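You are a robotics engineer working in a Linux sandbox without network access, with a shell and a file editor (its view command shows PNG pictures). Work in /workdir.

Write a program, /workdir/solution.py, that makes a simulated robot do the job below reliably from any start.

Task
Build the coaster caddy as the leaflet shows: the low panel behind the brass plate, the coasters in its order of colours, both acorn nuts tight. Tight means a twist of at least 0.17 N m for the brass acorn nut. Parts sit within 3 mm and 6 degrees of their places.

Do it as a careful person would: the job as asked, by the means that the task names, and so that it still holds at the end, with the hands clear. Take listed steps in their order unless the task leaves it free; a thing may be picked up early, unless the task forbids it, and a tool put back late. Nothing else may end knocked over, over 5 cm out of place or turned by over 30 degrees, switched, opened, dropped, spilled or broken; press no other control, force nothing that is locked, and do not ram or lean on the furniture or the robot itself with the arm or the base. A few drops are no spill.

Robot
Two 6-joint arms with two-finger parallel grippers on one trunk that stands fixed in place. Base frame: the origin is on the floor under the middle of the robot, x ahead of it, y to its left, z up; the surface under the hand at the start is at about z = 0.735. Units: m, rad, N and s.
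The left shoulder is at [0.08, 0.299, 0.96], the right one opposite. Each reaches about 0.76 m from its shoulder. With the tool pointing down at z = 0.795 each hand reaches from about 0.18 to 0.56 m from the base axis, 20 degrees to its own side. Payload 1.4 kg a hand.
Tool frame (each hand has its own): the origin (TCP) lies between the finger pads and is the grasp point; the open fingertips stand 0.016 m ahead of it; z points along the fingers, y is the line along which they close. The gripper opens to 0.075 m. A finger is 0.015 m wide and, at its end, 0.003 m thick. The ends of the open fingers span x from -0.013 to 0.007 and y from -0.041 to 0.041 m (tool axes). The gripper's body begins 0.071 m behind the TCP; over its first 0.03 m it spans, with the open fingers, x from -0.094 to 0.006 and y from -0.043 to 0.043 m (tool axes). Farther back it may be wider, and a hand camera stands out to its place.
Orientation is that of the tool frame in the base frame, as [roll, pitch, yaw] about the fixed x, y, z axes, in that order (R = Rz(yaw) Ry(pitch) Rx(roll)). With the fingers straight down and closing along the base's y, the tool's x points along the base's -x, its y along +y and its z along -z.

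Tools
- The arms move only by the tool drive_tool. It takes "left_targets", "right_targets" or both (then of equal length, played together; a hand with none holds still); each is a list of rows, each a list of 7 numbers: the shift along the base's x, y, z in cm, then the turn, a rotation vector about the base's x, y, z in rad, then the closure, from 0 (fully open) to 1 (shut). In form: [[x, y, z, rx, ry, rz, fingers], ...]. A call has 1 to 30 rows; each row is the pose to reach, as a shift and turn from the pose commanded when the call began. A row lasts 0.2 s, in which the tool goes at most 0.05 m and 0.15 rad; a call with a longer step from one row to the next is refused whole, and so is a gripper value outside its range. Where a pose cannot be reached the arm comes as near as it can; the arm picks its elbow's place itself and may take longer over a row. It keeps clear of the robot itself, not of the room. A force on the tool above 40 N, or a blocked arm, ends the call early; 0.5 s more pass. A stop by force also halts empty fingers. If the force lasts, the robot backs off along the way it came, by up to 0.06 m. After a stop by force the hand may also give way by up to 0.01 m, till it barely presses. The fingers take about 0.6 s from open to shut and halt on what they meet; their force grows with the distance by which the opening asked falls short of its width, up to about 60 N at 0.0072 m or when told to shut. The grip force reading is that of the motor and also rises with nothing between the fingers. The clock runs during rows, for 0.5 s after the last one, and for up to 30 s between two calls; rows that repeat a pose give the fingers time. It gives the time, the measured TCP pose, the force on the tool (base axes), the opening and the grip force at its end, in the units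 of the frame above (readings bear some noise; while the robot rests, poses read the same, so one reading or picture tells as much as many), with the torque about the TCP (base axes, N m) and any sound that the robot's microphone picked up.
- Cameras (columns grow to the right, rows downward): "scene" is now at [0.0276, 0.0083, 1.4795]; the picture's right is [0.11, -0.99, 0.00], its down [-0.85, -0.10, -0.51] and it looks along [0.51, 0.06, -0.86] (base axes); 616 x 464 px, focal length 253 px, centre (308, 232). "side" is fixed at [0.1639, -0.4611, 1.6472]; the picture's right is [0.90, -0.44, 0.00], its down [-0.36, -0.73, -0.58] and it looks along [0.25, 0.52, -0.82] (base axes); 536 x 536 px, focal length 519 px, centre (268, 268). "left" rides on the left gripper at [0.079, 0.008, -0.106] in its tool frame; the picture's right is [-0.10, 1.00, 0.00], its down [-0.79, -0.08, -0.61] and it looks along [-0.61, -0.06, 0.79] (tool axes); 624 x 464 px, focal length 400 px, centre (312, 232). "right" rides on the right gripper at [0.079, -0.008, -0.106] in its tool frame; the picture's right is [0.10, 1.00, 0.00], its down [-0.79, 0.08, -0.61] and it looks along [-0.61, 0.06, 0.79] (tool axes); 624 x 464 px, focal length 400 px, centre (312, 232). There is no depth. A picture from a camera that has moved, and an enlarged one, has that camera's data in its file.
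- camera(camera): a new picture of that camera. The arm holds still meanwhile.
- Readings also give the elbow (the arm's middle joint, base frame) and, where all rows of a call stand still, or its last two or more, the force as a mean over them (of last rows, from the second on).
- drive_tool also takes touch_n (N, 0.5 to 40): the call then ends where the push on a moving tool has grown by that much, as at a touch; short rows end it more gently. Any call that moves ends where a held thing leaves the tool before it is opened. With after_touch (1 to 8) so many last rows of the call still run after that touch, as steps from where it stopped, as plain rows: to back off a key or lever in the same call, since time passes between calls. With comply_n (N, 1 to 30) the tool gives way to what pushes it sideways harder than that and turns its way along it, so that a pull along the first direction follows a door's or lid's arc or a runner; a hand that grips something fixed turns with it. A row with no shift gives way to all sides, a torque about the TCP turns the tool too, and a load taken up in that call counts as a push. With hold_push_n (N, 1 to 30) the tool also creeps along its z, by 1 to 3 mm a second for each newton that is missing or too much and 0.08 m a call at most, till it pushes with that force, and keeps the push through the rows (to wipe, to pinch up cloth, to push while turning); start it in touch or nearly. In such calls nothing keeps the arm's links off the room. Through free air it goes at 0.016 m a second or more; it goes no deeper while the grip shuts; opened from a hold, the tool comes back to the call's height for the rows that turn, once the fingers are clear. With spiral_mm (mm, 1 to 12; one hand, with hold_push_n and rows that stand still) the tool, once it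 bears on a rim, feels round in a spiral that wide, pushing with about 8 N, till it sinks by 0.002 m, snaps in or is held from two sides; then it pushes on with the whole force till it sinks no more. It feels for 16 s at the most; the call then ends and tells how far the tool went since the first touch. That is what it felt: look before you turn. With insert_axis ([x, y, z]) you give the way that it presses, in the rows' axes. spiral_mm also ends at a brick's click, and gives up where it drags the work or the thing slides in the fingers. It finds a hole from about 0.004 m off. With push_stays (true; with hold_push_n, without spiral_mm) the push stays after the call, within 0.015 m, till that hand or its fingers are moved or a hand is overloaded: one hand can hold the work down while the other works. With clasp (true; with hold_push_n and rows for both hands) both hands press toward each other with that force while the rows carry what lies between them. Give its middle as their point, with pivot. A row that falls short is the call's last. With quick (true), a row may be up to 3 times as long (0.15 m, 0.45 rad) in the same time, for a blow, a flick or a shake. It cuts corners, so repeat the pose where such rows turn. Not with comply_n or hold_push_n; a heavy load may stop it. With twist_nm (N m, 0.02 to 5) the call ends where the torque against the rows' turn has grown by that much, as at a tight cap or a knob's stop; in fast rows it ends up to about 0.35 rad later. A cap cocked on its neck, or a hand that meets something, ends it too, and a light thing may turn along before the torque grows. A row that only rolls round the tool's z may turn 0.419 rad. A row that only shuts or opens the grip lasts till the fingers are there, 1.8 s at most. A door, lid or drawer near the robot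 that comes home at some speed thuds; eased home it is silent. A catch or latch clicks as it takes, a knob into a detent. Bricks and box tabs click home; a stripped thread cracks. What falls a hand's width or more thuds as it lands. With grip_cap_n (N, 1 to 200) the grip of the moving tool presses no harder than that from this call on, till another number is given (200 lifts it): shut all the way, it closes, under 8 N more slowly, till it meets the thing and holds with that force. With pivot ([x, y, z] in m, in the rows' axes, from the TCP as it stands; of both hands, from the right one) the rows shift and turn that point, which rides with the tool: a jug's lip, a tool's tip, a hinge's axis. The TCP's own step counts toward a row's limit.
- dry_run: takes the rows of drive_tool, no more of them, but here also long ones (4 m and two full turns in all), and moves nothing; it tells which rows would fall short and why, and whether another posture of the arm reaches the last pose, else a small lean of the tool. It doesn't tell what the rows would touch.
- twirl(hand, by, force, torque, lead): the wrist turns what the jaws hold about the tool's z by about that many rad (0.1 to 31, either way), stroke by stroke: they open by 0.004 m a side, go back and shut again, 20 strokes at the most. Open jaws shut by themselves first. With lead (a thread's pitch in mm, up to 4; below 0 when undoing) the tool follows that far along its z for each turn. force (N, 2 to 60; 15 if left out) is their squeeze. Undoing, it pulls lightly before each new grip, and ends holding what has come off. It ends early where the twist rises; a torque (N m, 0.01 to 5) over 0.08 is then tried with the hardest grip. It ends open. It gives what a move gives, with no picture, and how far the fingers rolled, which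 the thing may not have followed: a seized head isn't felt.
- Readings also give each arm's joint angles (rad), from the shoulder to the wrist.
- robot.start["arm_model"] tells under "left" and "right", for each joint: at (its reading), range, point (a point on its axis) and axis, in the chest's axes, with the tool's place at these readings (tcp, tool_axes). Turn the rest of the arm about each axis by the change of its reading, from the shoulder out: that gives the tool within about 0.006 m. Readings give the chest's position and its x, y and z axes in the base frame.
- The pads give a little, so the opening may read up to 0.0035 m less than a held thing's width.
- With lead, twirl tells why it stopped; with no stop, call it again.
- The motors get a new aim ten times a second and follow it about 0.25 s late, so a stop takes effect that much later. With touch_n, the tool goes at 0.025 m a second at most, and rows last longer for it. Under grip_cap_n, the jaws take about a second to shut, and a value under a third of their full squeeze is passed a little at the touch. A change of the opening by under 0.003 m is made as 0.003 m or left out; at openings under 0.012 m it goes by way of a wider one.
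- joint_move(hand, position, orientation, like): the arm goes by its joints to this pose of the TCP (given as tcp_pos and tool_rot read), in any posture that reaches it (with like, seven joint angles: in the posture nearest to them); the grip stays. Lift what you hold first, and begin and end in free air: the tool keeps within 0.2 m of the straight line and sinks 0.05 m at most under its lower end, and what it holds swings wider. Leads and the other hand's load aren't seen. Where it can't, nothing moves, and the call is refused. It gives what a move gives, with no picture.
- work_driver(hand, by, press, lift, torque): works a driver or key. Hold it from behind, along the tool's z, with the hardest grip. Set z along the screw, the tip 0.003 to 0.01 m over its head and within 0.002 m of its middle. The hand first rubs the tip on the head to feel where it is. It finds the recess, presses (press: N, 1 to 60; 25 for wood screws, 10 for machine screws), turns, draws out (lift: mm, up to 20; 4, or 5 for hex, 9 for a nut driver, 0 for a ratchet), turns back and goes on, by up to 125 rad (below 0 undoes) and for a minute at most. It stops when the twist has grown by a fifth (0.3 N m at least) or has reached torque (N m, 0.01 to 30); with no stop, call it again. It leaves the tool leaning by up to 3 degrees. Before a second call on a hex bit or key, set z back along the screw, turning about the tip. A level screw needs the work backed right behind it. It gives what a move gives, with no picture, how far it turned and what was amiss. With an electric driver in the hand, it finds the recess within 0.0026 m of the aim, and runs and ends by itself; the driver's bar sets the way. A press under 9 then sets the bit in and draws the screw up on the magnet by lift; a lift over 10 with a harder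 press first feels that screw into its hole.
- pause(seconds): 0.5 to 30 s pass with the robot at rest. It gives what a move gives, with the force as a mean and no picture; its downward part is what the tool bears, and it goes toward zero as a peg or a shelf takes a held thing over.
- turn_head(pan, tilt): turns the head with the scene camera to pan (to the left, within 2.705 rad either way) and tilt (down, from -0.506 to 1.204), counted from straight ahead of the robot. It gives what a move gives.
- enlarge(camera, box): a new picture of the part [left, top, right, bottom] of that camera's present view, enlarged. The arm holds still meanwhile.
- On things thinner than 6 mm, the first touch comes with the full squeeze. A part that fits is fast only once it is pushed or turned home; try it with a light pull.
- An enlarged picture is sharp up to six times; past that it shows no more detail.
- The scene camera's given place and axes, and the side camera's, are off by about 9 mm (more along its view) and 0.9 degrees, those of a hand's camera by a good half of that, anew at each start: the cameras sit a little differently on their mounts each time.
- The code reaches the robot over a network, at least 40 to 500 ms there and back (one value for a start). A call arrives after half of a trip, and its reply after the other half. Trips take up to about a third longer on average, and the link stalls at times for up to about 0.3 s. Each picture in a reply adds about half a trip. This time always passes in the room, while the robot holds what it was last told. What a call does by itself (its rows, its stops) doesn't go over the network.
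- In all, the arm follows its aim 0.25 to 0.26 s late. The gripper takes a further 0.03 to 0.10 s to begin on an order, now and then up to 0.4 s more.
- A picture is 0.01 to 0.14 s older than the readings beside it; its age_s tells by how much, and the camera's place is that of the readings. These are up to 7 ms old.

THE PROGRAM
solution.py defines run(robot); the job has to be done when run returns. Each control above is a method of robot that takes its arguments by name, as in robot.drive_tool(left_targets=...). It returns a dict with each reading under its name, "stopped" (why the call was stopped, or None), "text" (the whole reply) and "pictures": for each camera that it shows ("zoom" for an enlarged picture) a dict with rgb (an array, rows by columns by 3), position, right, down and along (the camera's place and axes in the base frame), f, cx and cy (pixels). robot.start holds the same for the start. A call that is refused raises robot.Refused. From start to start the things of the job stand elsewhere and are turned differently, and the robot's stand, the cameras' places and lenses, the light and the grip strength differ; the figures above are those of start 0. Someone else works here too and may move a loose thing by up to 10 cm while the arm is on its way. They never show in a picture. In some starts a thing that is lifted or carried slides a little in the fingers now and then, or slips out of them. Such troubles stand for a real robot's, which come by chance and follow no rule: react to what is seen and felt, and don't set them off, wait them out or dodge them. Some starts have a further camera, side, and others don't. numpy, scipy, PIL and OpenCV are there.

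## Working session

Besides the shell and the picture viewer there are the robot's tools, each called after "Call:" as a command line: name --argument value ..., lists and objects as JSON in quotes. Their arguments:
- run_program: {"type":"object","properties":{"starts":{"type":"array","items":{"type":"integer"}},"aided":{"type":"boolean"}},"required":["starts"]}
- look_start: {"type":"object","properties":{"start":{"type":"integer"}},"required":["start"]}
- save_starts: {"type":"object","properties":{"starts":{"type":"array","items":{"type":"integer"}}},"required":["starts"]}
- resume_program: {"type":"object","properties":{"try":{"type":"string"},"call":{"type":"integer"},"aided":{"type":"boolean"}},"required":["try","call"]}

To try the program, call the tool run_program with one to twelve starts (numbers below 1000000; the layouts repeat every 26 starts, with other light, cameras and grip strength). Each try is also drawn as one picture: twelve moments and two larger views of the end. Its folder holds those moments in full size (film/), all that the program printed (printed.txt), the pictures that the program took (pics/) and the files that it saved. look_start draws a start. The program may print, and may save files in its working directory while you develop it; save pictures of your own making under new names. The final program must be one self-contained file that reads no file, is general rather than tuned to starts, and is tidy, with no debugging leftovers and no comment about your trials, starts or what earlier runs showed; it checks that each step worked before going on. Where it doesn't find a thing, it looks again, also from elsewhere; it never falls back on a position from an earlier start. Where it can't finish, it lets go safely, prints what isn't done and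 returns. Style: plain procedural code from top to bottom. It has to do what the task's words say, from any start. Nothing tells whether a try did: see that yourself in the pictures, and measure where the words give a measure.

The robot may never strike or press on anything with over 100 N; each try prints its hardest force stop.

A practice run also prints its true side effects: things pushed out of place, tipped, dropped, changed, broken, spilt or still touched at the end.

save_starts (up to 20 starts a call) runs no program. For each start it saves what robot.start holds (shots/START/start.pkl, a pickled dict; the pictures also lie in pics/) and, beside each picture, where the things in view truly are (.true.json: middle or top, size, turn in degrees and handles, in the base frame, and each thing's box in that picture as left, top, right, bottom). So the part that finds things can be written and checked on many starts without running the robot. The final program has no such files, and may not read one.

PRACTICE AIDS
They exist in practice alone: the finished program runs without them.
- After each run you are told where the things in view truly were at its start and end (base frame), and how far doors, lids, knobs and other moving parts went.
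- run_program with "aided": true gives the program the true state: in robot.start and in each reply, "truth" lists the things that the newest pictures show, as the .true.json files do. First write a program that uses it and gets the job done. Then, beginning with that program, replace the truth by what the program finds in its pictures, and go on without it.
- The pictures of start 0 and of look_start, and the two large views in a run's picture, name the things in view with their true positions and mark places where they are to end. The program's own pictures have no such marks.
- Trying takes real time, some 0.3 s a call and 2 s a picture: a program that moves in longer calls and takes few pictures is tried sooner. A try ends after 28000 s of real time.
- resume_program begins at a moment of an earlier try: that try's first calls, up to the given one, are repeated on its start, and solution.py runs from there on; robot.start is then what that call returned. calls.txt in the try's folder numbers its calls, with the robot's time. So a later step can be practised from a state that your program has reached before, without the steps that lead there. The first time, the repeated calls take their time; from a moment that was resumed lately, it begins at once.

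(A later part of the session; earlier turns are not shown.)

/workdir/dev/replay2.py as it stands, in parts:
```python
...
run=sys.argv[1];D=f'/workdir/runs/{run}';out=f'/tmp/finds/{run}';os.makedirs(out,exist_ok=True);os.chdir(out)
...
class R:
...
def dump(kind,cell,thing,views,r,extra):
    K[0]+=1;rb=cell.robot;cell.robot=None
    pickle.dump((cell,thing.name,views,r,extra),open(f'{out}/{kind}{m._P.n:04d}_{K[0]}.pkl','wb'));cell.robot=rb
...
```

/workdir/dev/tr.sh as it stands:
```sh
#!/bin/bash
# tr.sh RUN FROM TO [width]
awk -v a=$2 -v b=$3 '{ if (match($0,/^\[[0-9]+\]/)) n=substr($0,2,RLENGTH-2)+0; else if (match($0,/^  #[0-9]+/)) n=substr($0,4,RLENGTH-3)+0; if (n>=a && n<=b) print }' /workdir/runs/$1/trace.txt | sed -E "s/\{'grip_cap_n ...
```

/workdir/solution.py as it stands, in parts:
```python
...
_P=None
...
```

View /tmp/v1.png

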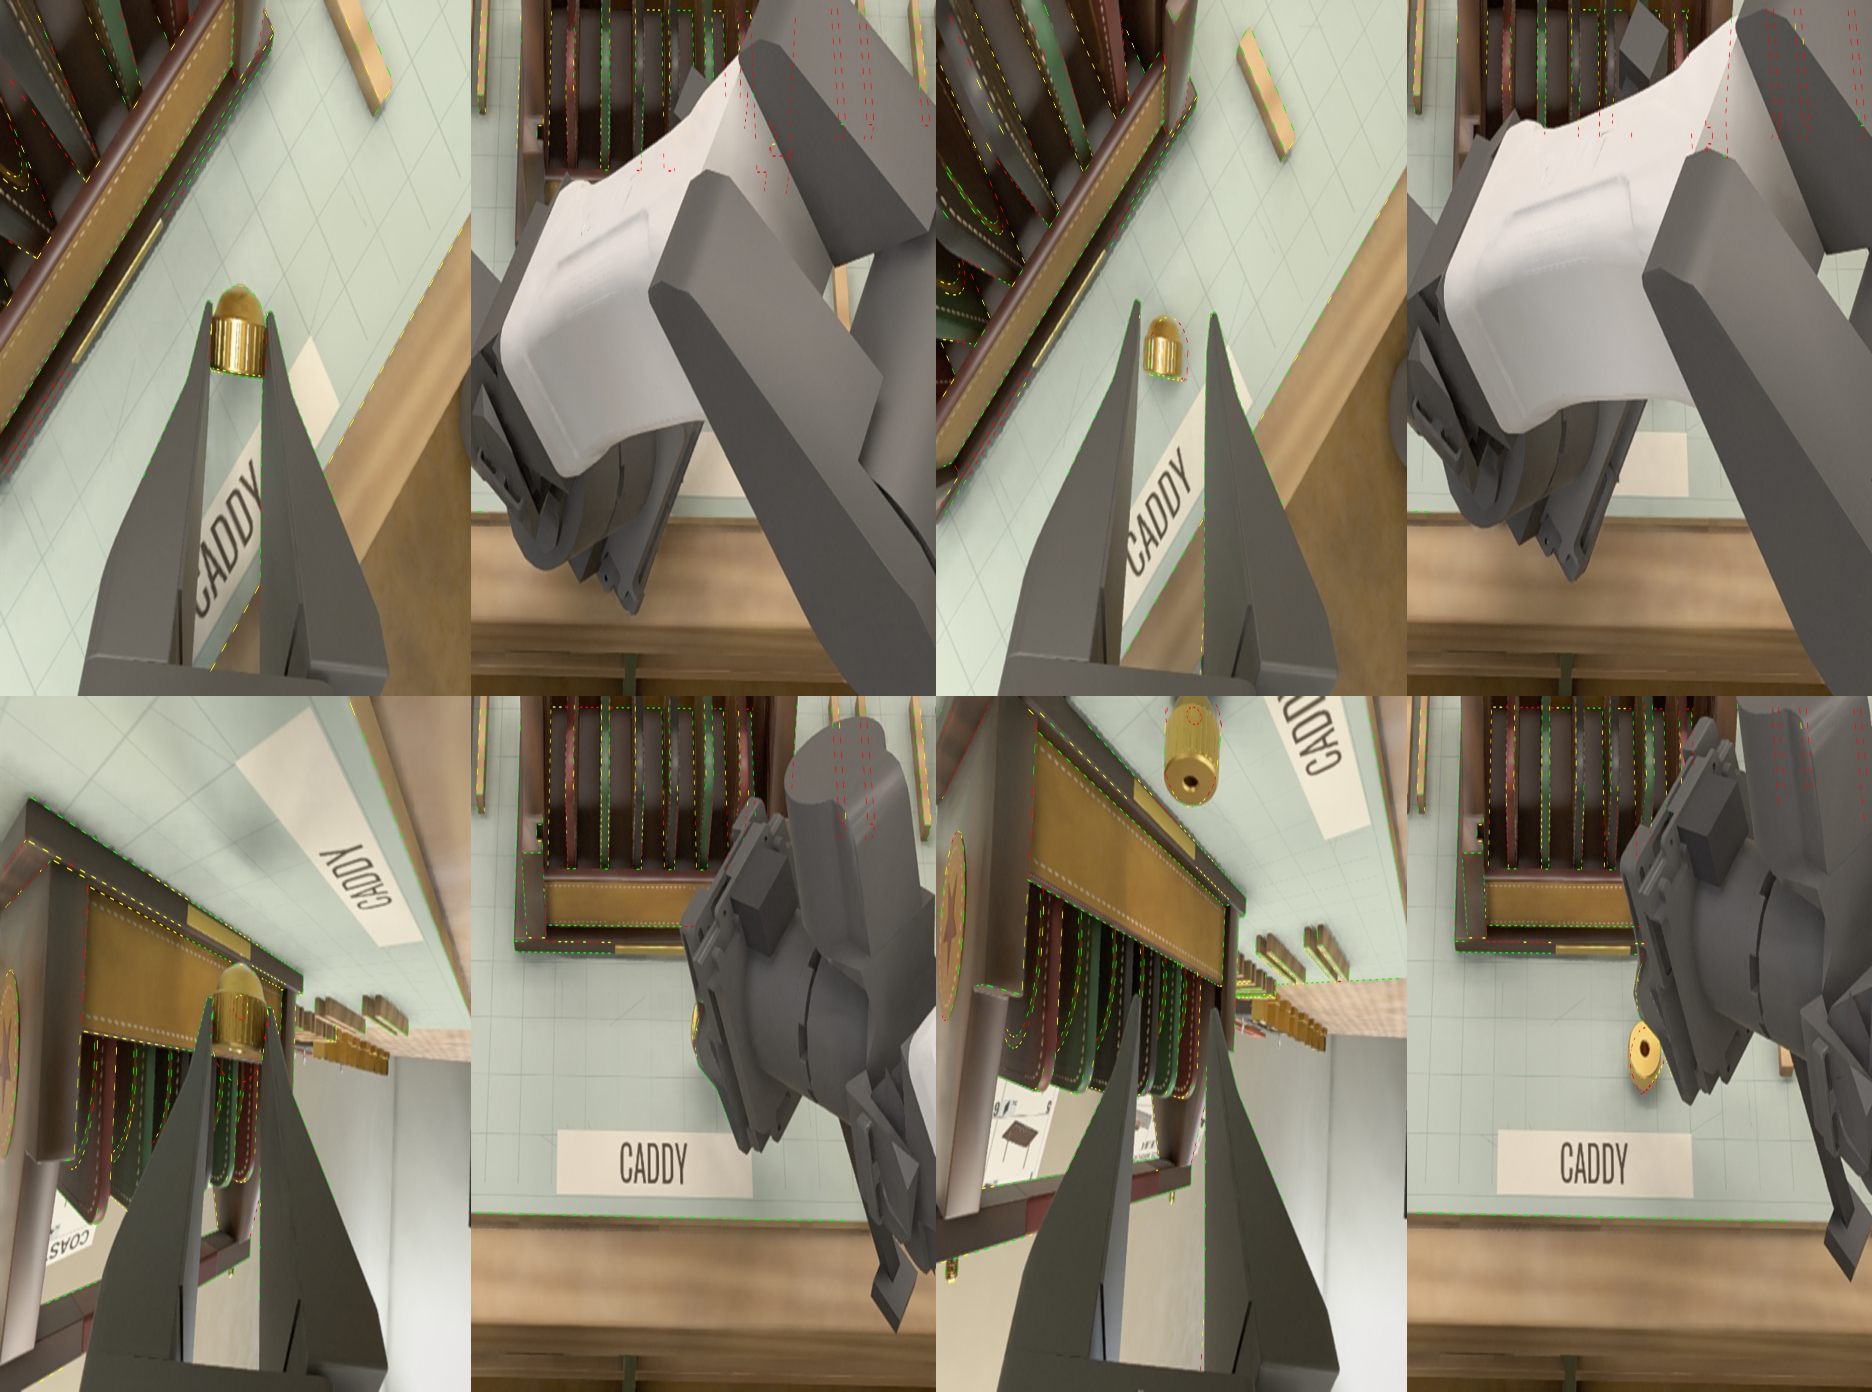

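```bash
cd /workdir/runs/032_start111; ls pics | awk -F_ '$1>=425 && $1<=500' | grep png | tr '\n' ' '; ls pics | wc -l; python3 -c "
import cv2,numpy as np
out=[]
for n in (438,445,448,456,463,466,476,483):
    im=cv2.imread(f'o_{n:04d}.jpg')
    print(n,im.shape)
    c=im[150:500,320:640]
    c=cv2.resize(c,None,fx=1.4,fy=1.4,interpolation=cv2.INTER_CUBIC)
    cv2.putText(c,str(n),(5,25),0,0.8,(0,0,255),2)
    out.append(c)
cv2.imwrite('/tmp/v1.png',np.vstack([np.hstack(out[:4]),np.hstack(out[4:])]))
"; cd /workdir; dev/tr.sh 032_start111 445 484 170
```

```text
429_right.png 430_left.png 431_zoom.png 433_right.png 434_left.png 435_zoom.png 444_right.png 445_left.png 446_zoom.png 456_right.png 457_left.png 458_zoom.png 461_right.png 462_zoom.png 472_zoom.png 474_right.png 475_zoom.png 485_right.png 486_zoom.png 492_right.png 493_zoom.png 495_right.png 496_zoom.png 478
438 (696, 1860, 3)
445 (696, 1860, 3)
448 (696, 1860, 3)
456 (696, 1860, 3)
463 (696, 1860, 3)
466 (696, 1860, 3)
476 (696, 1860, 3)
483 (696, 1860, 3)
[445] look board:160/0.64 base:126/0.75 right nut:94/0.50 rel base [-0.08 -0.17 -0.01]
[445] LIE [-114.91 -40.29 11.24] tilt 159 dir 94 94 0.51
[445] PLAN right nut r at [9. 0. 1.] yaw -0 pitch -129 goal [-121. -34. 12.] 135 cost 0.51 drop 0
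 #446 t862.9 r9 F[0.8, 0.4, -0.6] Mz0.0 gap 31.9 0.0 
[448] look board:171/0.85 base:115/0.57 right nut:91/0.54 rel base [-0.11 -0.24 -0.06]
[448] LIE [-115.08 -40.11 10.97] tilt 157 dir 88 90 0.59
 #449 t866.7 r3 F[0.3, -0.6, 1.1] Mz0.02 gap 31.9 0.1 
[449] -> err [-2.26 -0.57 -0.99 0.11 -0.28 -0.29]
 #450 t868.9 r7 F[-0.4, -0.2, 0.4] Mz-0.02 gap 31.9 0.0 
[450] -> err [0.26 0.88 0.02 0.06 -0.16 -0.19]
 #451 t870.5 r3 F[-0.4, -1.2, 1.4] Mz0.03 gap 24.1 51.1 
 #452 t873.3 r10 F[-0.6, 0.8, -1.8] Mz-0.01 gap 24.1 51.0 
[452] -> err [2.38 0.5 1.55 -0.37 0.22 0.42]
[452] TAKE right nut True
 #453 t878.3 r21 F[0.3, -0.9, -0.5] Mz-0.01 gap 24.1 50.8 
 #454 t880.1 r5 F[-0.3, -0.7, -0.7] Mz0.01 gap 24.1 51.0 
[454] -> err [-0.03 -1.12 1.26 -0.02 0.19 -0.21]
[456] look board:102/0.38 base:153/0.48 right nut:38/0.53 rel base [-0.22 0.45 0.05] grip [-0.32 0.01 -0.28 0. 0.46 -0. ]
 #457 t882.9 r2 F[-0.9, -0.4, 0.8] Mz-0.01 gap 24.1 50.7 
[457] -> err [0.81 -0.13 -0.86 -0.14 0.24 -0.16]
 #458 t884.6 r5 F[-0.2, -0.3, -0.1] Mz0.01 gap 24.1 51.3 
[458] -> err [1.04 0.21 -0.73 -0.17 0.25 -0.02]
 #459 t886.2 r4 F[-2.3, 1.1, 3.3] Mz0.0 gap 24.1 51.1 
[459] -> err [2.18 0.33 -0.68 0.35 0.53 0.09]
 #460 t887.5 r3 F[0.5, 1.1, 0.5] Mz0.0 gap 31.1 0.1 
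 #461 t889.5 r6 F[0.5, 0.4, -0.3] Mz0.02 gap 31.1 0.1 
[461] -> err [-0.51 -0.35 0.92 0.05 -0.07 0.02]
[463] look board:119/0.46 base:166/0.35 right nut:34/0.32 rel base [-0.13 0.05 0.05]
[463] LIE [-115.16 -35.42 11.96] tilt 152 dir -42 55 0.6
[463] PLAN right nut r at [11. -0. 4.] yaw 180 pitch 112 goal [-120. -45. 10.] -135 cost 0.36 drop 0
 #464 t893.3 r3 F[0.5, 2.3, -0.7] Mz0.03 gap 34.1 0.0 
[466] look board:102/0.52 base:157/0.38 right nut:53/0.58 rel base [-0.16 0.08 0.09]
[466] LIE [-115.14 -35.46 11.95] tilt 153 dir -40 56 0.57
 #467 t896.7 r3 F[0.0, -0.7, 0.4] Mz0.0 gap 34.1 0.1 
[467] -> err [-0.01 -0.1 -1.16 0.39 -0.32 -0.03]
 #468 t898.7 r6 F[-1.2, -3.2, 5.2] Mz0.19 gap 33.9 0.1 
[468] -> err [1.45 -0.42 -2.13 -0.25 0.15 -0.01]
 #469 t899.9 r2 F[-3.2, -1.3, 9.1] Mz0.35 gap 33.8 0.1 
[469] -> err [1.31 -0.41 -1.67 -0.09 0.21 0.13]
 #470 t901.5 r3 F[-1.9, -0.4, 8.3] Mz0.17 gap 23.5 51.2 
 #471 t904.2 r10 F[-0.2, -0.1, -2.1] Mz0.01 gap 23.5 50.8 
[471] -> err [-3.14 0.07 5.1 -0.17 -0.22 -0.34]
[471] TAKE right nut True
 #472 t911.1 r30 F[1.7, 1.5, -2.5] Mz-0.01 gap 23.5 51.1 
 #473 t912.6 r3 F[1.6, -0.1, -1.4] Mz0.01 gap 23.5 51.3 
 #474 t914.4 r5 F[-0.1, -0.8, 0.4] Mz0.0 gap 23.5 51.1 
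[474] -> err [-0.01 0.33 -0.2 -0.02 -0.36 0.17]
[476] look board:200/0.73 base:232/0.52 right nut:37/0.30 rel base [0.2 0.17 0.18] grip [-0.74 -0.01 2.15 0. -0.12 -0. ]
 #477 t917.0 r2 F[-0.4, -0.8, 0.1] Mz0.01 gap 23.5 50.8 
[477] -> err [0.39 0.35 -0.95 -0.06 0.2 0.27]
 #478 t918.7 r5 F[-0.7, 0.3, -0.2] Mz-0.03 gap 23.5 51.0 
[478] -> err [-0.12 0.45 0.79 -0.09 -0.06 -0.21]
 #479 t920.1 r3 F[-0.5, 0.5, 1.7] Mz-0.04 gap 23.5 51.3 
[479] -> err [-1.53 -0.12 -0.52 -0.14 -0.16 -0.12]
 #480 t921.5 r3 F[-0.1, -1.0, 0.4] Mz0.0 gap 31.5 0.2 
 #481 t923.5 r6 F[-0.7, 1.4, -0.9] Mz-0.02 gap 31.5 0.1 
[481] -> err [-0.27 -1.92 0.21 0.15 -0.26 -0.03]
[483] look board:301/0.74 base:217/0.49 right nut:65/0.12 rel base [0.15 0.17 0.2 ]
[483] LIE [-113.32 -38.14 11.13] tilt 178 dir -156 79 0.62
[483] PLAN right nut r at [-7. 0. -1.] yaw 180 pitch -142 goal [-115. -40. 20.] -0 cost 0.18 drop 0
 #484 t929.2 r8 F[-0.6, -1.4, 0.1] Mz0.02 gap 34.5 0.1 
```

View /tmp/v1.png

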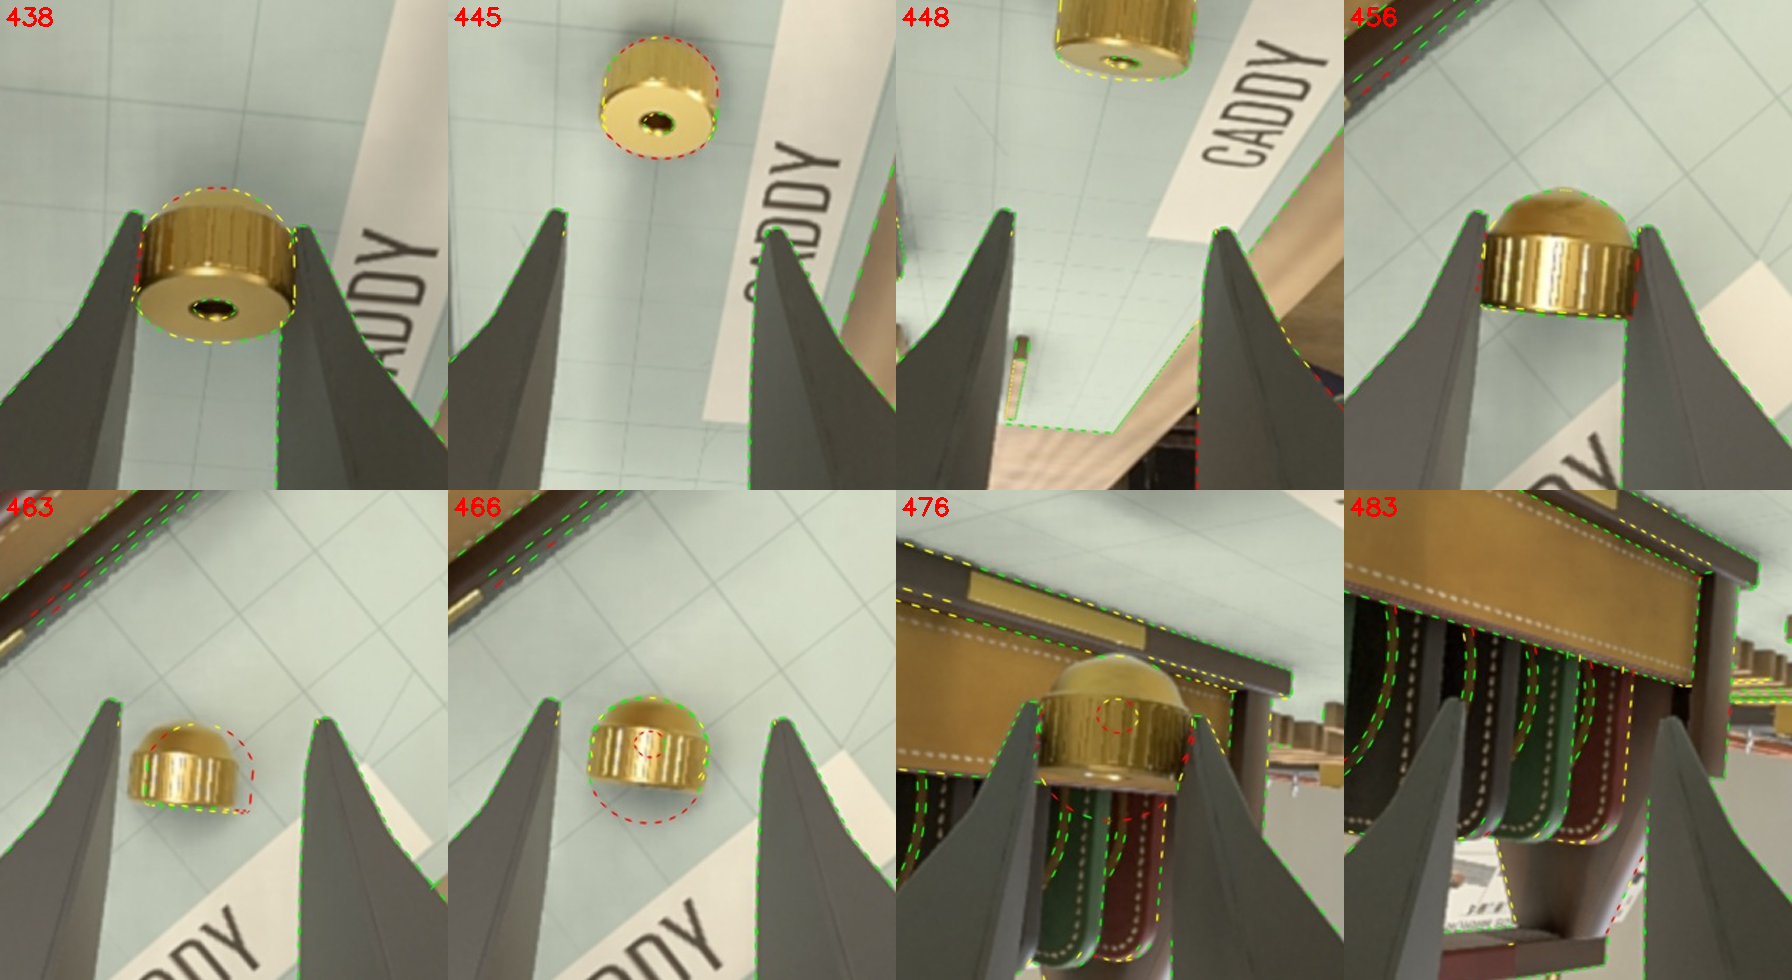

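```bash
cd /workdir; cat src/p2_vision.py; cat dev/replay2.py; cat dev/replay.py; ls /tmp/looks /tmp/finds 2>/dev/null | head -30
```

```text
# ---------------------------------------------------------------- vision

EDGE_WORTH = 0.4  # neighbouring pieces of an edge err alike, so each counts for less than one measurement


def new_view(picture, eye):
    """A picture, taken from the place of the frame eye."""
    rgb = np.asarray(picture["rgb"], np.float32)
    return Record(image=cv2.GaussianBlur(rgb, (0, 0), 0.6), f=picture["f"], eye=eye,
                  centre=np.array([picture["cx"], picture["cy"]]) - 0.5, size=np.array(rgb.shape[1::-1]))


def to_pixels(view, points):
    """Pixels of points that are given in the camera's own frame."""
    return points[..., :2] / np.maximum(points[..., 2:], 1.0) * view.f + view.centre


def project(view, points):
    return to_pixels(view, apply(inverse(place_of(view.eye)), points))


def colour_of(material, light):
    return SIDE_COLOURS[material] + (TOP_COLOURS - SIDE_COLOURS)[material] * light[:, None]


def cast(view, pixels, things):
    """What each pixel should show: point, distance, material, colour and the thing's index."""
    camera = place_of(view.eye)
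    rays = unit(np.c_[(pixels - view.centre) / view.f, np.ones(len(pixels))]) @ camera[:3, :3].T
    distance, material = np.full(len(rays), 5000.0), np.full(len(rays), UNKNOWN)
    light, owner = np.ones(len(rays)), np.full(len(rays), -1)
    for index, thing in enumerate(things):
        T = place_of(thing)
        origin, ways = apply(inverse(T), camera[:3, 3]), rays @ T[:3, :3]
        for s in thing.shape.solids:
            middle = (s.low + s.high) / 2 - origin
            near = np.flatnonzero(middle @ middle - (ways @ middle) ** 2 < np.sum((s.high - s.low) ** 2) / 4)
            slope = s.planes[:, :3] @ ways[near].T + 1e-12
            meet = -(s.planes[:, :3] @ origin + s.planes[:, 3])[:, None] / slope
            entries = np.where(slope < 0, meet, -np.inf)
            entry, leave = entries.max(0), np.where(slope > 0, meet, np.inf).min(0)
            hit = (entry > 0) & (entry < leave) & (entry < distance[near])
            face, near = entries[:, hit].argmax(0), near[hit]
            distance[near], material[near], owner[near] = entry[hit], s.materials[face], index
            light[near] = np.clip(s.planes[face, :3] @ T[2, :3], 0, 1)
    return Record(point=camera[:3, 3] + rays * distance[:, None], distance=distance, material=material,
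                  light=light, colour=colour_of(material, light), owner=owner)


def facing_edges(thing, origin):
    """The edge pieces of a thing that face a camera, shifted as far as their rounding makes them seem."""
    model, T = thing.shape, place_of(thing)
    sight = unit(apply(inverse(T), origin) - model.middle)
    a, b = (model.n1 * sight).sum(1), (model.n2 * sight).sum(1)
    cosine, mark = (model.n1 * model.n2).sum(1), model.paint[:, 0] >= 0
    rim, ridge = (a > 0) != (b > 0), unit(model.n1 + model.n2)
    outward = unit(np.cross(model.half, sight))
    outward *= np.sign((outward * np.where(mark[:, None], np.cross(model.half, model.n1), ridge))
                       .sum(1, keepdims=True))
    core = model.middle - model.rounding * (model.n1 + model.n2) / (1.001 + cosine[:, None])
    points = core + model.rounding * np.where(rim[:, None], outward, ridge)
    keep = np.where(mark, a > 0.2, np.where(cosine < 0.8, np.maximum(a, b) > 0.12, rim))
    R = T[:3, :3].T
    return apply(T, points[keep]), model.half[keep] @ R, outward[keep] @ R, model.paint[keep]


def subset(record, chosen):
    return Record(**{key: value[chosen] for key, value in vars(record).items()})


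def expected_edges(view, things, used):
    """The edge pieces of the used things that the view should show with some contrast."""
    camera = place_of(view.eye)
    found = [facing_edges(thing, camera[:3, 3]) for thing in used]
    e = Record(**{key: np.concatenate(parts)
                  for key, parts in zip(("point", "half", "outward", "paint"), zip(*found))})
    numbers = {id(thing): index for index, thing in enumerate(things)}
    e.owner = np.repeat([numbers[id(thing)] for thing in used], [len(f[0]) for f in found])
    e.pixel = project(view, e.point)
    e.along = project(view, e.point + e.half) - e.pixel
    e.length = np.linalg.norm(e.along, axis=1)
    e = subset(e, (e.pixel > 6).all(1) & (e.pixel < view.size - 7).all(1) & (e.length > 0.7)
               & ((e.point - camera[:3, 3]) @ camera[:3, 2] > 30))
    e.across = unit(e.along[:, ::-1] * [1, -1])
    e.across *= np.sign(((project(view, e.point + e.outward) - e.pixel) * e.across).sum(1, keepdims=True))
    e.distance, e.line = np.linalg.norm(e.point - camera[:3, 3], axis=1), e.paint[:, 0] == LINE
    aside = np.where(e.line, 4.0, 2.0)[:, None] * e.across
    both = cast(view, np.r_[e.pixel - aside, e.pixel + aside], things)
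    inner, outer = subset(both, slice(len(aside))), subset(both, slice(len(aside), None))
    mark, slack = e.paint[:, :1] >= 0, 4 + 8 * e.distance / view.f
    first = np.where(mark, colour_of(e.paint[:, 0], inner.light), inner.colour)
    second = np.where(mark, colour_of(e.paint[:, 1], outer.light), outer.colour)
    e.step, e.tones = unit(second - first), tones(second) - tones(first)
    e.contrast = np.linalg.norm(second - first, axis=1) / (np.linalg.norm(first + second, axis=1) / 2 + 30)
    seen = (inner.owner == e.owner) & (np.abs(inner.distance - e.distance) < 3 * slack)
    seen &= (np.minimum(inner.distance, outer.distance) > e.distance - slack - 4) & (outer.material != ROBOT)
    seen &= ~mark[:, 0] | (outer.owner == e.owner)
    seen &= np.where(e.line, (inner.material == MAT) & (outer.material == MAT), e.contrast > 0.2)
    return subset(e, seen)


def find_edges(view, e, reach):
    """Offset in pixels from each expected piece to the edge in the picture, and how clear that is."""
    widest = int(np.ceil(reach.max()))
    across, along = np.arange(-widest - 3, widest + 4), np.linspace(-0.85, 0.85, 5)
    grid = (e.pixel[:, None, None] + across[:, None, None] * e.across[:, None, None]
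            + along[:, None] * e.along[:, None, None]).astype(np.float32)
    strip = cv2.remap(view.image, grid.reshape(len(grid), -1, 2), None, cv2.INTER_LINEAR,
                      borderMode=cv2.BORDER_REPLICATE).reshape(len(grid), -1, len(along), 3).mean(2)
    step = ((strip[:, 3:-1] - strip[:, 1:-3]) * e.step[:, None]).sum(2)
    level = np.linalg.norm(strip[:, 3:-1] + strip[:, 1:-3], axis=2) / 2 + 30
    grey = strip.mean(2)
    dip, slant = (grey[:, 4:] + grey[:, :-4]) / 2 - grey[:, 2:-2], np.abs(grey[:, 4:] - grey[:, :-4])
    thin = (dip - slant / 2) / (grey[:, 2:-2] + 20) / 0.025 * (dip < grey[:, 2:-2] / 4)
    signal = np.where(e.line[:, None], dip, step)
    clear = np.where(e.line[:, None], thin, step / level / (0.45 * e.contrast[:, None].clip(0.3, 0.9)))
    before, here, after, offsets = signal[:, :-2], signal[:, 1:-1], signal[:, 2:], across[3:-3]
    peak = (here >= before) & (here > after) & (np.abs(offsets) <= reach[:, None] + 0.5)
    clear = peak * clear[:, 1:-1].clip(0, 1) * (0.6 + 0.4 * here / np.maximum(here.max(1, keepdims=True), 1e-6))
    best = np.arange(len(grid)), (clear * np.exp(-0.5 * (offsets / (0.6 * reach[:, None])) ** 2)).argmax(1)
    fine = 0.5 * (before - after)[best] / np.minimum((before - 2 * here + after)[best], -1e-6)
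    return offsets[best[1]] + fine.clip(-0.5, 0.5), np.where(clear[best] > 0.3, clear[best], 0)


def edge_slopes(view, e, things, frames):
    """How many pixels each edge piece moves for small motions of the frames."""
    camera = place_of(view.eye)
    local = apply(inverse(camera), e.point)
    slope = (np.c_[e.across, -(e.across * local[:, :2]).sum(1) / local[:, 2]]
             * view.f / local[:, 2:]) @ camera[:3, :3].T
    blocks = []
    for frame in frames:
        T = place_of(frame)
        sign = np.array([rides_with(t, frame) for t in things], float)[e.owner] - rides_with(view.eye, frame)
        blocks += [sign[:, None] * part @ T[:3, :3] for part in (slope, np.cross(e.point - T[:3, 3], slope))]
    return np.hstack(blocks)


def fit(views, things, used, free, rounds=6, first_reach=14):
    """Moves the free frames, given as (frame, covariance), until the models match the pictures.

    Returns each frame's new covariance and, for each used thing, how many of its edge pieces
    should show and the share of them that was found.
    """
    frames, starts = [f for f, _ in free], [f.pose for f, _ in free]
    prior = np.zeros((6 * len(free),) * 2)
    for k, (_, covariance) in enumerate(free):
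        prior[6 * k:6 * k + 6, 6 * k:6 * k + 6] = covariance
    stiffness, covariance, limits = np.linalg.inv(prior), prior, np.geomspace(first_reach, 2, rounds - 1)
    for limit in [*limits, 2]:
        rows = [np.zeros((0, 5 + len(prior)))]
        for view in views:
            e = expected_edges(view, things, used)
            if len(e.point):
                J = edge_slopes(view, e, things, frames)
                reach = np.clip(3 * np.sqrt(((J @ prior) * J).sum(1)), 2, limit)
                offset, clear = find_edges(view, e, reach)
                noise = np.maximum(np.hypot(0.35, 0.15 * view.f / e.distance), reach / 4)
                rows.append(np.c_[offset, clear * ~(e.line & (reach > 5)), noise, e.owner, e.line, J])
        rows = np.concatenate(rows)
        (offset, clear, noise, owner, line), J = rows[:, :5].T, rows[:, 5:]
        moved = np.concatenate([between(start, frame.pose) for start, frame in zip(starts, frames)])
        step = np.zeros(len(prior))
        for _ in range(6):
            weight = EDGE_WORTH * clear / (noise ** 2 + (offset - J @ step) ** 2)
            covariance = np.linalg.inv(J.T @ (J * weight[:, None]) + stiffness)
            step = covariance @ (J.T @ (weight * offset) - stiffness @ moved)
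        for k, frame in enumerate(frames):
            frame.pose = frame.pose @ motion(step[6 * k:6 * k + 6])
    good = (clear > 0) & (np.abs(offset - J @ step) < 2 * noise)
    own = {t.name: (owner == k) & (line == 0) for k, t in enumerate(things)}
    return Record(covariance={f.name: covariance[6 * k:6 * k + 6, 6 * k:6 * k + 6] for k, f in enumerate(frames)},
                  count={name: int(m.sum()) for name, m in own.items()},
                  share={name: good[m].sum() / max(m.sum(), 1) for name, m in own.items()},
                  overall=good[line == 0].sum() / max((line == 0).sum(), 20))


def tones(colours):
    """Brightness and two hues; a change of light or colour cast only adds a constant to them."""
    r, g, b = np.moveaxis(np.log(colours + 12.0), -1, 0)
    return np.stack([g, 2 * (r - g), 2 * (b - g)], -1).astype(np.float32)


def pixel_grid(low, high, count):
    gap = np.sqrt(np.prod(high - low) / count)
    return np.mgrid[low[0] + gap / 2:high[0]:gap, low[1] + gap / 2:high[1]:gap].reshape(2, -1).T


def tones_at(view, pixels):
    return tones(view.image[pixels[:, 1].astype(int), pixels[:, 0].astype(int)])


def tone_errors(view, pixels, things):
    """How these pixels differ from the tones that the things would give them; nan where they show none."""
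    hits = cast(view, pixels, things)
    return np.where(hits.owner[:, None] >= 0, tones_at(view, pixels) - tones(hits.colour), np.nan)


def tone_image(view, blur, hiding):
    """The picture's tones, and as a fourth layer where none of the hiding things is in the way."""
    columns, lines = view.size // 8
    pixels = (np.mgrid[:lines, :columns].reshape(2, -1).T[:, ::-1] + 0.5) * 8 - 0.5
    free = (cast(view, pixels, hiding).owner < 0).reshape(lines, columns).astype(np.float32)
    free = cv2.resize(cv2.erode(free, np.ones((3, 3))), tuple(view.size))
    return np.dstack([cv2.GaussianBlur(tones(view.image), (0, 0), blur), free])


def likeness(view, layers, points, expected):
    """For each set of points in the camera's frame, how well the picture follows the expected tones."""
    seen = cv2.remap(layers, to_pixels(view, points).astype(np.float32), None, cv2.INTER_LINEAR)
    weight = seen[..., 3:] > 0.99
    total = weight.sum(1, keepdims=True) + 1e-3
    a, b = [(x - (x * weight).sum(1, keepdims=True) / total) * weight for x in (seen[..., :3], expected)]
    match = (a * b).sum((1, 2)) / np.sqrt((a * a).sum((1, 2)) * (b * b).sum((1, 2)) + 1e-3)
    return match * np.minimum(1, total[:, 0, 0] / (0.2 * len(expected)))


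def rough_fit(view, things, hiding, frame, covariance, seed):
    """Random search for the pose of a frame that carries the camera, by the colours of the picture."""
    random, start = np.random.default_rng(seed), frame.pose
    mean, scatter, stiffness = np.zeros(6), 1.5 * covariance, np.linalg.inv(covariance)
    to_eye = inverse(place_of(view.eye)) @ place_of(frame)
    for blur, count in ((9, 1500), (8, 500), (6, 400), (5, 300), (4, 300), (3, 300), (2, 200), (2, 200)):
        hits = cast(view, pixel_grid(-0.08 * view.size, 1.08 * view.size, 2000), things)
        hits = subset(hits, hits.owner >= 0)
        points, expected = hits.point.astype(np.float32), tones(hits.colour)
        steps = random.multivariate_normal(mean, scatter, count)
        outer = place_of(frame) @ inverse(frame.pose) @ start
        cameras = (to_eye @ np.linalg.inv(outer @ motion(steps))).astype(np.float32)
        scores = likeness(view, tone_image(view, blur, hiding), apply(cameras, points), expected)
        best = steps[np.argsort(0.002 * ((steps @ stiffness) * steps).sum(1) - scores)[:25]]
        scatter = 0.15 * scatter + (best - mean).T @ (best - mean) / len(best) * 0.5 + np.cov(best.T) * 0.5
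        mean = best[:12].mean(0)
        frame.pose = start @ motion(mean)
    return scores.max()


def sweep(view, things, used, frame, steps, blur):
    """How well the edges of the used things would match the picture after each step of the frame."""
    e, T = expected_edges(view, things, used), place_of(frame)
    if len(e.point) < 8:
        return np.zeros(len(steps))
    e, scores = subset(e, slice(None, None, 1 + len(e.point) // 150)), []
    image = cv2.GaussianBlur(tones(view.image), (0, 0), blur)
    for some in np.array_split(steps, 1 + len(steps) // 5000):
        moves = T @ motion(some) @ inverse(T)
        moves = np.linalg.inv(moves) if rides_with(view.eye, frame) else moves
        pixels = to_pixels(view, apply(inverse(place_of(view.eye)) @ moves, e.point))
        inner, outer = [cv2.remap(image, (pixels + s * 2 * blur * e.across).astype(np.float32), None,
                                  cv2.INTER_LINEAR, borderMode=cv2.BORDER_REPLICATE) for s in (-1, 1)]
        change = outer - inner
        size = np.maximum(np.linalg.norm(change, axis=2), 0.6 * np.linalg.norm(e.tones, axis=1))
        scores.append(((change * unit(e.tones)).sum(2) / size).sum(1) / (len(e.point) + 20))
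    return np.concatenate(scores)


def span(limit, step):
    return step * np.arange(-(limit // step), limit // step + 1)


def grid_steps(x=(0,), y=(0,), z=(0,), roll=(0,), pitch=(0,), yaw=(0,)):
    """Every combination of the given shifts and turns (degrees)."""
    return np.array(list(itertools.product(x, y, z, roll, pitch, yaw))) * np.repeat([1, np.pi / 180], 3)
"""python3 replay.py RUN : replays a run's own program on its logged replies and dumps every look to /tmp/finds/RUN"""
import sys,os,pickle,glob,json,importlib.util,numpy as np,cv2,copy
run=sys.argv[1];D=f'/workdir/runs/{run}';out=f'/tmp/finds/{run}';os.makedirs(out,exist_ok=True);os.chdir(out)
L=pickle.load(open(D+'/log.pkl','rb'))
files=[f for f in sorted(glob.glob(D+'/pics/*.png'),key=lambda f:int(os.path.basename(f).split('_')[0])) if not os.path.basename(f).startswith('000')]
def pic(f):
    j=json.load(open(f[:-4]+'.json'));j['rgb']=cv2.imread(f)[...,::-1];return j
import re
TXT={int(m.group(1)):m.group(2) for m in re.finditer(r'^  #(\d+) (.*)$',open(D+'/trace.txt').read(),re.M)}
class Refused(Exception):pass
class R:
    def __init__(s): s.start=pickle.load(open(D+"/start.pkl","rb")) if os.path.exists(D+'/start.pkl') else pickle.load(open(f'/workdir/shots/{run.split("start")[1]}/start.pkl','rb'));s.k=0;s.Refused=Refused
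    def __getattr__(s,name):
        def call(**kw):
            n,nm,k,r=L[s.k];s.k+=1;assert nm==name,(n,nm,name)
            r=dict(r,text=TXT.get(n,''))
            if name in('camera','enlarge'):
                key='zoom' if name=='enlarge' else kw['camera']
                while not files[0].endswith(key+'.png'): files.pop(0)
                r['pictures']={key:pic(files.pop(0))}
            return r
        return call
spec=importlib.util.spec_from_file_location('old',D+'/solution.py');m=importlib.util.module_from_spec(spec);spec.loader.exec_module(m)

K=[0]
def dump(kind,cell,thing,views,r,extra):
    K[0]+=1;rb=cell.robot;cell.robot=None
    pickle.dump((cell,thing.name,views,r,extra),open(f'{out}/{kind}{m._P.n:04d}_{K[0]}.pkl','wb'));cell.robot=rb
lf=m.look_for
def look_for(cell,thing,view,*a):
    dump('before',cell,thing,[view],None,a)
    r=lf(cell,thing,view,*a);dump('after',cell,thing,[view],r,a);return r
m.look_for=look_for
pc=m.pictures;V=[None]
def pictures(*a):
    V[0]=pc(*a);return V[0]
m.pictures=pictures
la=m.look_at
def look_at(cell,arms,thing):
    r=la(cell,arms,thing);dump('at',cell,thing,V[0],r,None);return r
m.look_at=look_at
m.run(R())
"""python3 replay.py RUN : replays a run's own program on its logged replies and dumps every look to /tmp/looks/RUN"""
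import sys,os,pickle,glob,json,importlib.util,numpy as np,cv2,copy
run=sys.argv[1];D=f'/workdir/runs/{run}';out=f'/tmp/looks/{run}';os.makedirs(out,exist_ok=True);os.chdir(out)
L=pickle.load(open(D+'/log.pkl','rb'))
files=[f for f in sorted(glob.glob(D+'/pics/*.png'),key=lambda f:int(os.path.basename(f).split('_')[0])) if not os.path.basename(f).startswith('000')]
def pic(f):
    j=json.load(open(f[:-4]+'.json'));j['rgb']=cv2.imread(f)[...,::-1];return j
import re
TXT={int(m.group(1)):m.group(2) for m in re.finditer(r'^  #(\d+) (.*)$',open(D+'/trace.txt').read(),re.M)}
class Refused(Exception):pass
class R:
    def __init__(s): s.start=pickle.load(open(D+'/start.pkl','rb')) if os.path.exists(D+'/start.pkl') else pickle.load(open(f'/workdir/shots/{run.split("start")[1]}/start.pkl','rb'));s.k=0;s.Refused=Refused
    def __getattr__(s,name):
        def call(**kw):
            n,nm,k,r=L[s.k];s.k+=1;assert nm==name,(n,nm,name)
            r=dict(r,text=TXT.get(n,''))
            if name in('camera','enlarge'):
                key='zoom' if name=='enlarge' else kw['camera']
                while not files[0].endswith(key+'.png'): files.pop(0)
                r['pictures']={key:pic(files.pop(0))}
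            return r
        return call
spec=importlib.util.spec_from_file_location('old',D+'/solution.py');m=importlib.util.module_from_spec(spec);spec.loader.exec_module(m)
rf=m.refine
def refine(cell,views,loose=(),*a,**k):
    r=cell.robot;cell.robot=None
    pickle.dump((cell,views,loose,m._G.thing,m._G.seat),open(f'{out}/l{m._P.n:04d}.pkl','wb'));cell.robot=r
    return rf(cell,views,loose,*a,**k)
m.refine=refine
m.run(R())
/tmp/finds:
022_start103
026_start105

/tmp/looks:
009_start2
010_start0
010_start24
015_start0
015_start17
015_start2
015_start24
015_start4
015_start5
016_start62
019_start89
022_start105
```

```bash
cd /workdir; sed -n 1,150p src/p1_shapes.py; ls dev; for r in runs/0*; do if grep -q "LIE" $r/trace.txt 2>/dev/null; then echo $r $(grep -c LIE $r/trace.txt) $(ls $r/pics 2>/dev/null | wc -l); fi; done
```

```text
"""Builds the coaster caddy with both arms.

Lengths are millimetres and poses are 4 x 4 matrices. The working frame is that of the
project board: its origin lies on the middle of the mat, x away from the robot, z up.
Every thing is a model of convex solids whose edges are fitted to the pictures.
"""
import itertools
from types import SimpleNamespace as Record

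import cv2
import numpy as np
from scipy.linalg import block_diag
from scipy.spatial import ConvexHull
from scipy.spatial.transform import Rotation


# ---------------------------------------------------------------- poses

def unit(v):
    return v / np.maximum(np.linalg.norm(v, axis=-1, keepdims=True), 1e-12)


def pose(position, axes=np.eye(3)):
    T = np.eye(4)
    T[:3, :3], T[:3, 3] = axes, position
    return T


def upright(x=0, y=0, z=0, yaw=0):
    """A pose that is turned about the vertical only (degrees)."""
    return pose((x, y, z), Rotation.from_euler("z", yaw, degrees=True).as_matrix())


def raised(T, height):
    return pose((0, 0, height)) @ T


def tool_pose(position, yaw, pitch):
    """Fingers down, then leaning ahead by pitch, then turned by yaw (degrees)."""
    return pose(position, Rotation.from_euler("ZY", [yaw, 180 - pitch], degrees=True).as_matrix())


def heading(T):
    """The yaw of an upright thing or of a leaning tool, in degrees."""
    return np.degrees(np.arctan2(-T[0, 1], T[1, 1]))


def tilt_of(T):
    return np.degrees(np.arccos(np.clip(T[2, 2], -1, 1)))


def inverse(T):
    return pose(-T[:3, :3].T @ T[:3, 3], T[:3, :3].T)


def apply(T, points):
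    return points @ np.swapaxes(T[..., :3, :3], -1, -2) + (T[:3, 3] if T.ndim == 2 else T[:, None, :3, 3])


def motion(step):
    """The pose, or the poses, given by a shift and a rotation vector."""
    step = np.asarray(step, float)
    T = np.zeros(step.shape[:-1] + (4, 4))
    T[..., :3, :3] = Rotation.from_rotvec(step[..., 3:]).as_matrix()
    T[..., :3, 3], T[..., 3, 3] = step[..., :3], 1
    return T


def between(A, B):
    """Shift and rotation vector from pose A to pose B, in the axes of A."""
    T = inverse(A) @ B
    return np.r_[T[:3, 3], Rotation.from_matrix(T[:3, :3]).as_rotvec()]


def angle_between(A, B):
    return np.degrees(np.linalg.norm(between(A, B)[3:]))


def apart(A, B, lever=60):
    """How far two poses are apart, a turn counting by what it does at the lever's end."""
    step = between(A, B)
    return max(np.linalg.norm(step[:3]), lever * np.linalg.norm(step[3:]))


def spread(shift, turn):
    """Covariance of a pose from its deviations in mm and degrees."""
    return np.diag(np.r_[np.ones(3) * shift, np.radians(np.ones(3) * turn)] ** 2 + 1e-12)


def place_of(thing):
    return thing.pose if thing.parent is None else place_of(thing.parent) @ thing.pose


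def put(thing, T, parent):
    """Sets a thing at T, from now on riding with parent."""
    thing.parent = parent
    thing.pose = T if parent is None else inverse(place_of(parent)) @ T


def rides_with(thing, other):
    return thing is not None and (thing is other or rides_with(thing.parent, other))


# ---------------------------------------------------------------- models

(MAT, WALNUT, BRASS, PINE, TAN, RED, BLACK, GREEN, WINE, HOLE, PAPER, TABLE, FINGER, ROBOT,
 UNKNOWN, LINE) = range(16)
TOP_COLOURS = np.array([
    [165, 185, 172], [72, 58, 49], [125, 95, 33], [195, 154, 104], [150, 105, 48], [111, 59, 53],
    [55, 53, 50], [65, 92, 67], [90, 51, 45], [15, 10, 8], [194, 199, 183], [165, 135, 93],
    [50, 50, 47], [50, 50, 47], [153, 138, 110], [0, 0, 0]], float)
SIDE_COLOURS = np.array([
    [92, 74, 48], [48, 37, 27], [105, 85, 30], [97, 80, 50], [100, 70, 29], [73, 36, 29],
    [30, 26, 18], [33, 40, 21], [46, 23, 14], [15, 10, 8], [194, 199, 183], [157, 130, 93],
    [36, 35, 29], [36, 35, 29], [153, 138, 110], [0, 0, 0]], float)

ROD_Y, ROD_TOP, ROD_STEP, FLOOR, RIB_TOP = 93.4, 157.0, 144.0, 10.0, 23.5
END_HEIGHT, SHOULDER, GROOVE_X = 125.0, 66.0, 50.6
SLOT_PITCH, HANDLE_HEIGHT, BLOCK_HEIGHT = 26.0, 12.0, 10.0
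NUT_SEAT, THREAD_LENGTH, THREAD_PITCH = FLOOR + END_HEIGHT + HANDLE_HEIGHT, 6.0, 1.0
NUT_MIDDLE = np.array([0, 0, 8.5])


def solid(corners, material, rounding):
    """A convex solid with its face planes and, for each edge, its ends and both face normals."""
    corners = np.array(corners, float)
    hull = ConvexHull(corners)
    planes, face = np.unique(hull.equations.round(6) + 0.0, axis=0, return_inverse=True)
    face = face.ravel()
    edges = [(*corners[np.delete(hull.simplices[i], k)], planes[face[i], :3], planes[face[j], :3])
             for i, around in enumerate(hull.neighbors) for k, j in enumerate(around)
             if face[i] < face[j]]
    return Record(corners=corners, planes=planes, edges=edges, rounding=rounding,
                  materials=np.full(len(planes), material), low=corners.min(0), high=corners.max(0))


def box(xs, ys, zs, material, rounding=0.5):
    return solid(list(itertools.product(xs, ys, zs)), material, rounding)


def lifted(outline, axis, level):
    return np.insert(np.array(outline, float), axis, level, axis=1)


def prism(outline, axis, levels, material, rounding=0.5):
    return solid(np.concatenate([lifted(outline, axis, h) for h in levels]), material, rounding)


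def circle(radius, count, centre=(0, 0)):
    angles = (np.arange(count) + 0.5) * 2 * np.pi / count
G.json
__pycache__
a1.py
a2.py
a3.py
a4.py
build.py
c1.py
c2.py
c3.py
ch1.py
ch2.py
ch3.py
ch4.py
ch5.py
ctl0.py
e0.py
e1.py
e10.py
e11.py
e12.py
e2.py
e3.py
e4.py
e5.py
e6.py
e7.py
e8.py
e9.py
ed.py
hooks.py
k2.py
k3.py
k4.py
k5.py
kin.py
kin0.py
ksim.py
l0085.pkl
l0454.pkl
lint.py
m1.py
m2.py
m3.py
m4.py
m5.py
m6.py
m7.py
m8.py
mont.py
ov.py
r1.py
replay.py
replay2.py
show.py
sol.py
sol_b.py
state_0116_lying.pkl
t1.py
t10.py
t11.py
t12.py
t13.py
t14.py
t15.py
t16.py
t17.py
t18.py
t19.py
t2.py
t20.py
t3.py
t4.py
t5.py
t6.py
t7.py
t8.py
t9.py
tr.sh
util.py
v1.py
vis0.py
w1.py
runs/020_start89 26 0
runs/021_start89 9 0
runs/032_start111 25 478
```

```bash
cd /workdir/dev; export OMP_NUM_THREADS=1; sed -n '1,/spec.loader/p' replay2.py > replay3.py; cat >> replay3.py <<'EOF'
K=[0];fl=m.fit_lie;CELL=[None]
def fit_lie(cell,views,nut):
    K[0]+=1;rb=cell.robot;cell.robot=None
    pickle.dump((cell,nut.name,views),open(f'{out}/lie{m._P.n:04d}_{K[0]}.pkl','wb'));cell.robot=rb
    return fl(cell,views,nut)
m.fit_lie=fit_lie
m.run(R())
EOF
time python3 replay3.py 032_start111 2>&1 | tail; ls /tmp/finds/032_start111 | grep lie; ls /workdir/runs/032_start111/solution.py
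```

```text
Stopped: the right nut did not go into its place.
Not done: right nut, left nut
lie0425_1.pkl
lie0425_2.pkl
lie0425_3.pkl
lie0428_4.pkl
lie0445_5.pkl
lie0448_6.pkl
lie0463_7.pkl
lie0466_8.pkl
lie0483_9.pkl
lie0486_10.pkl
lie0501_11.pkl
lie0504_12.pkl
lie0519_13.pkl
lie0522_14.pkl
lie0538_15.pkl
lie0543_16.pkl
lie0558_17.pkl
lie0561_18.pkl
lie0576_19.pkl
lie0579_20.pkl
lie0594_21.pkl
lie0598_22.pkl
lie0613_23.pkl
lie0616_24.pkl
lie0632_25.pkl
/workdir/runs/032_start111/solution.py
real	2m46.975s
user	2m39.798s
sys	0m2.314s
```

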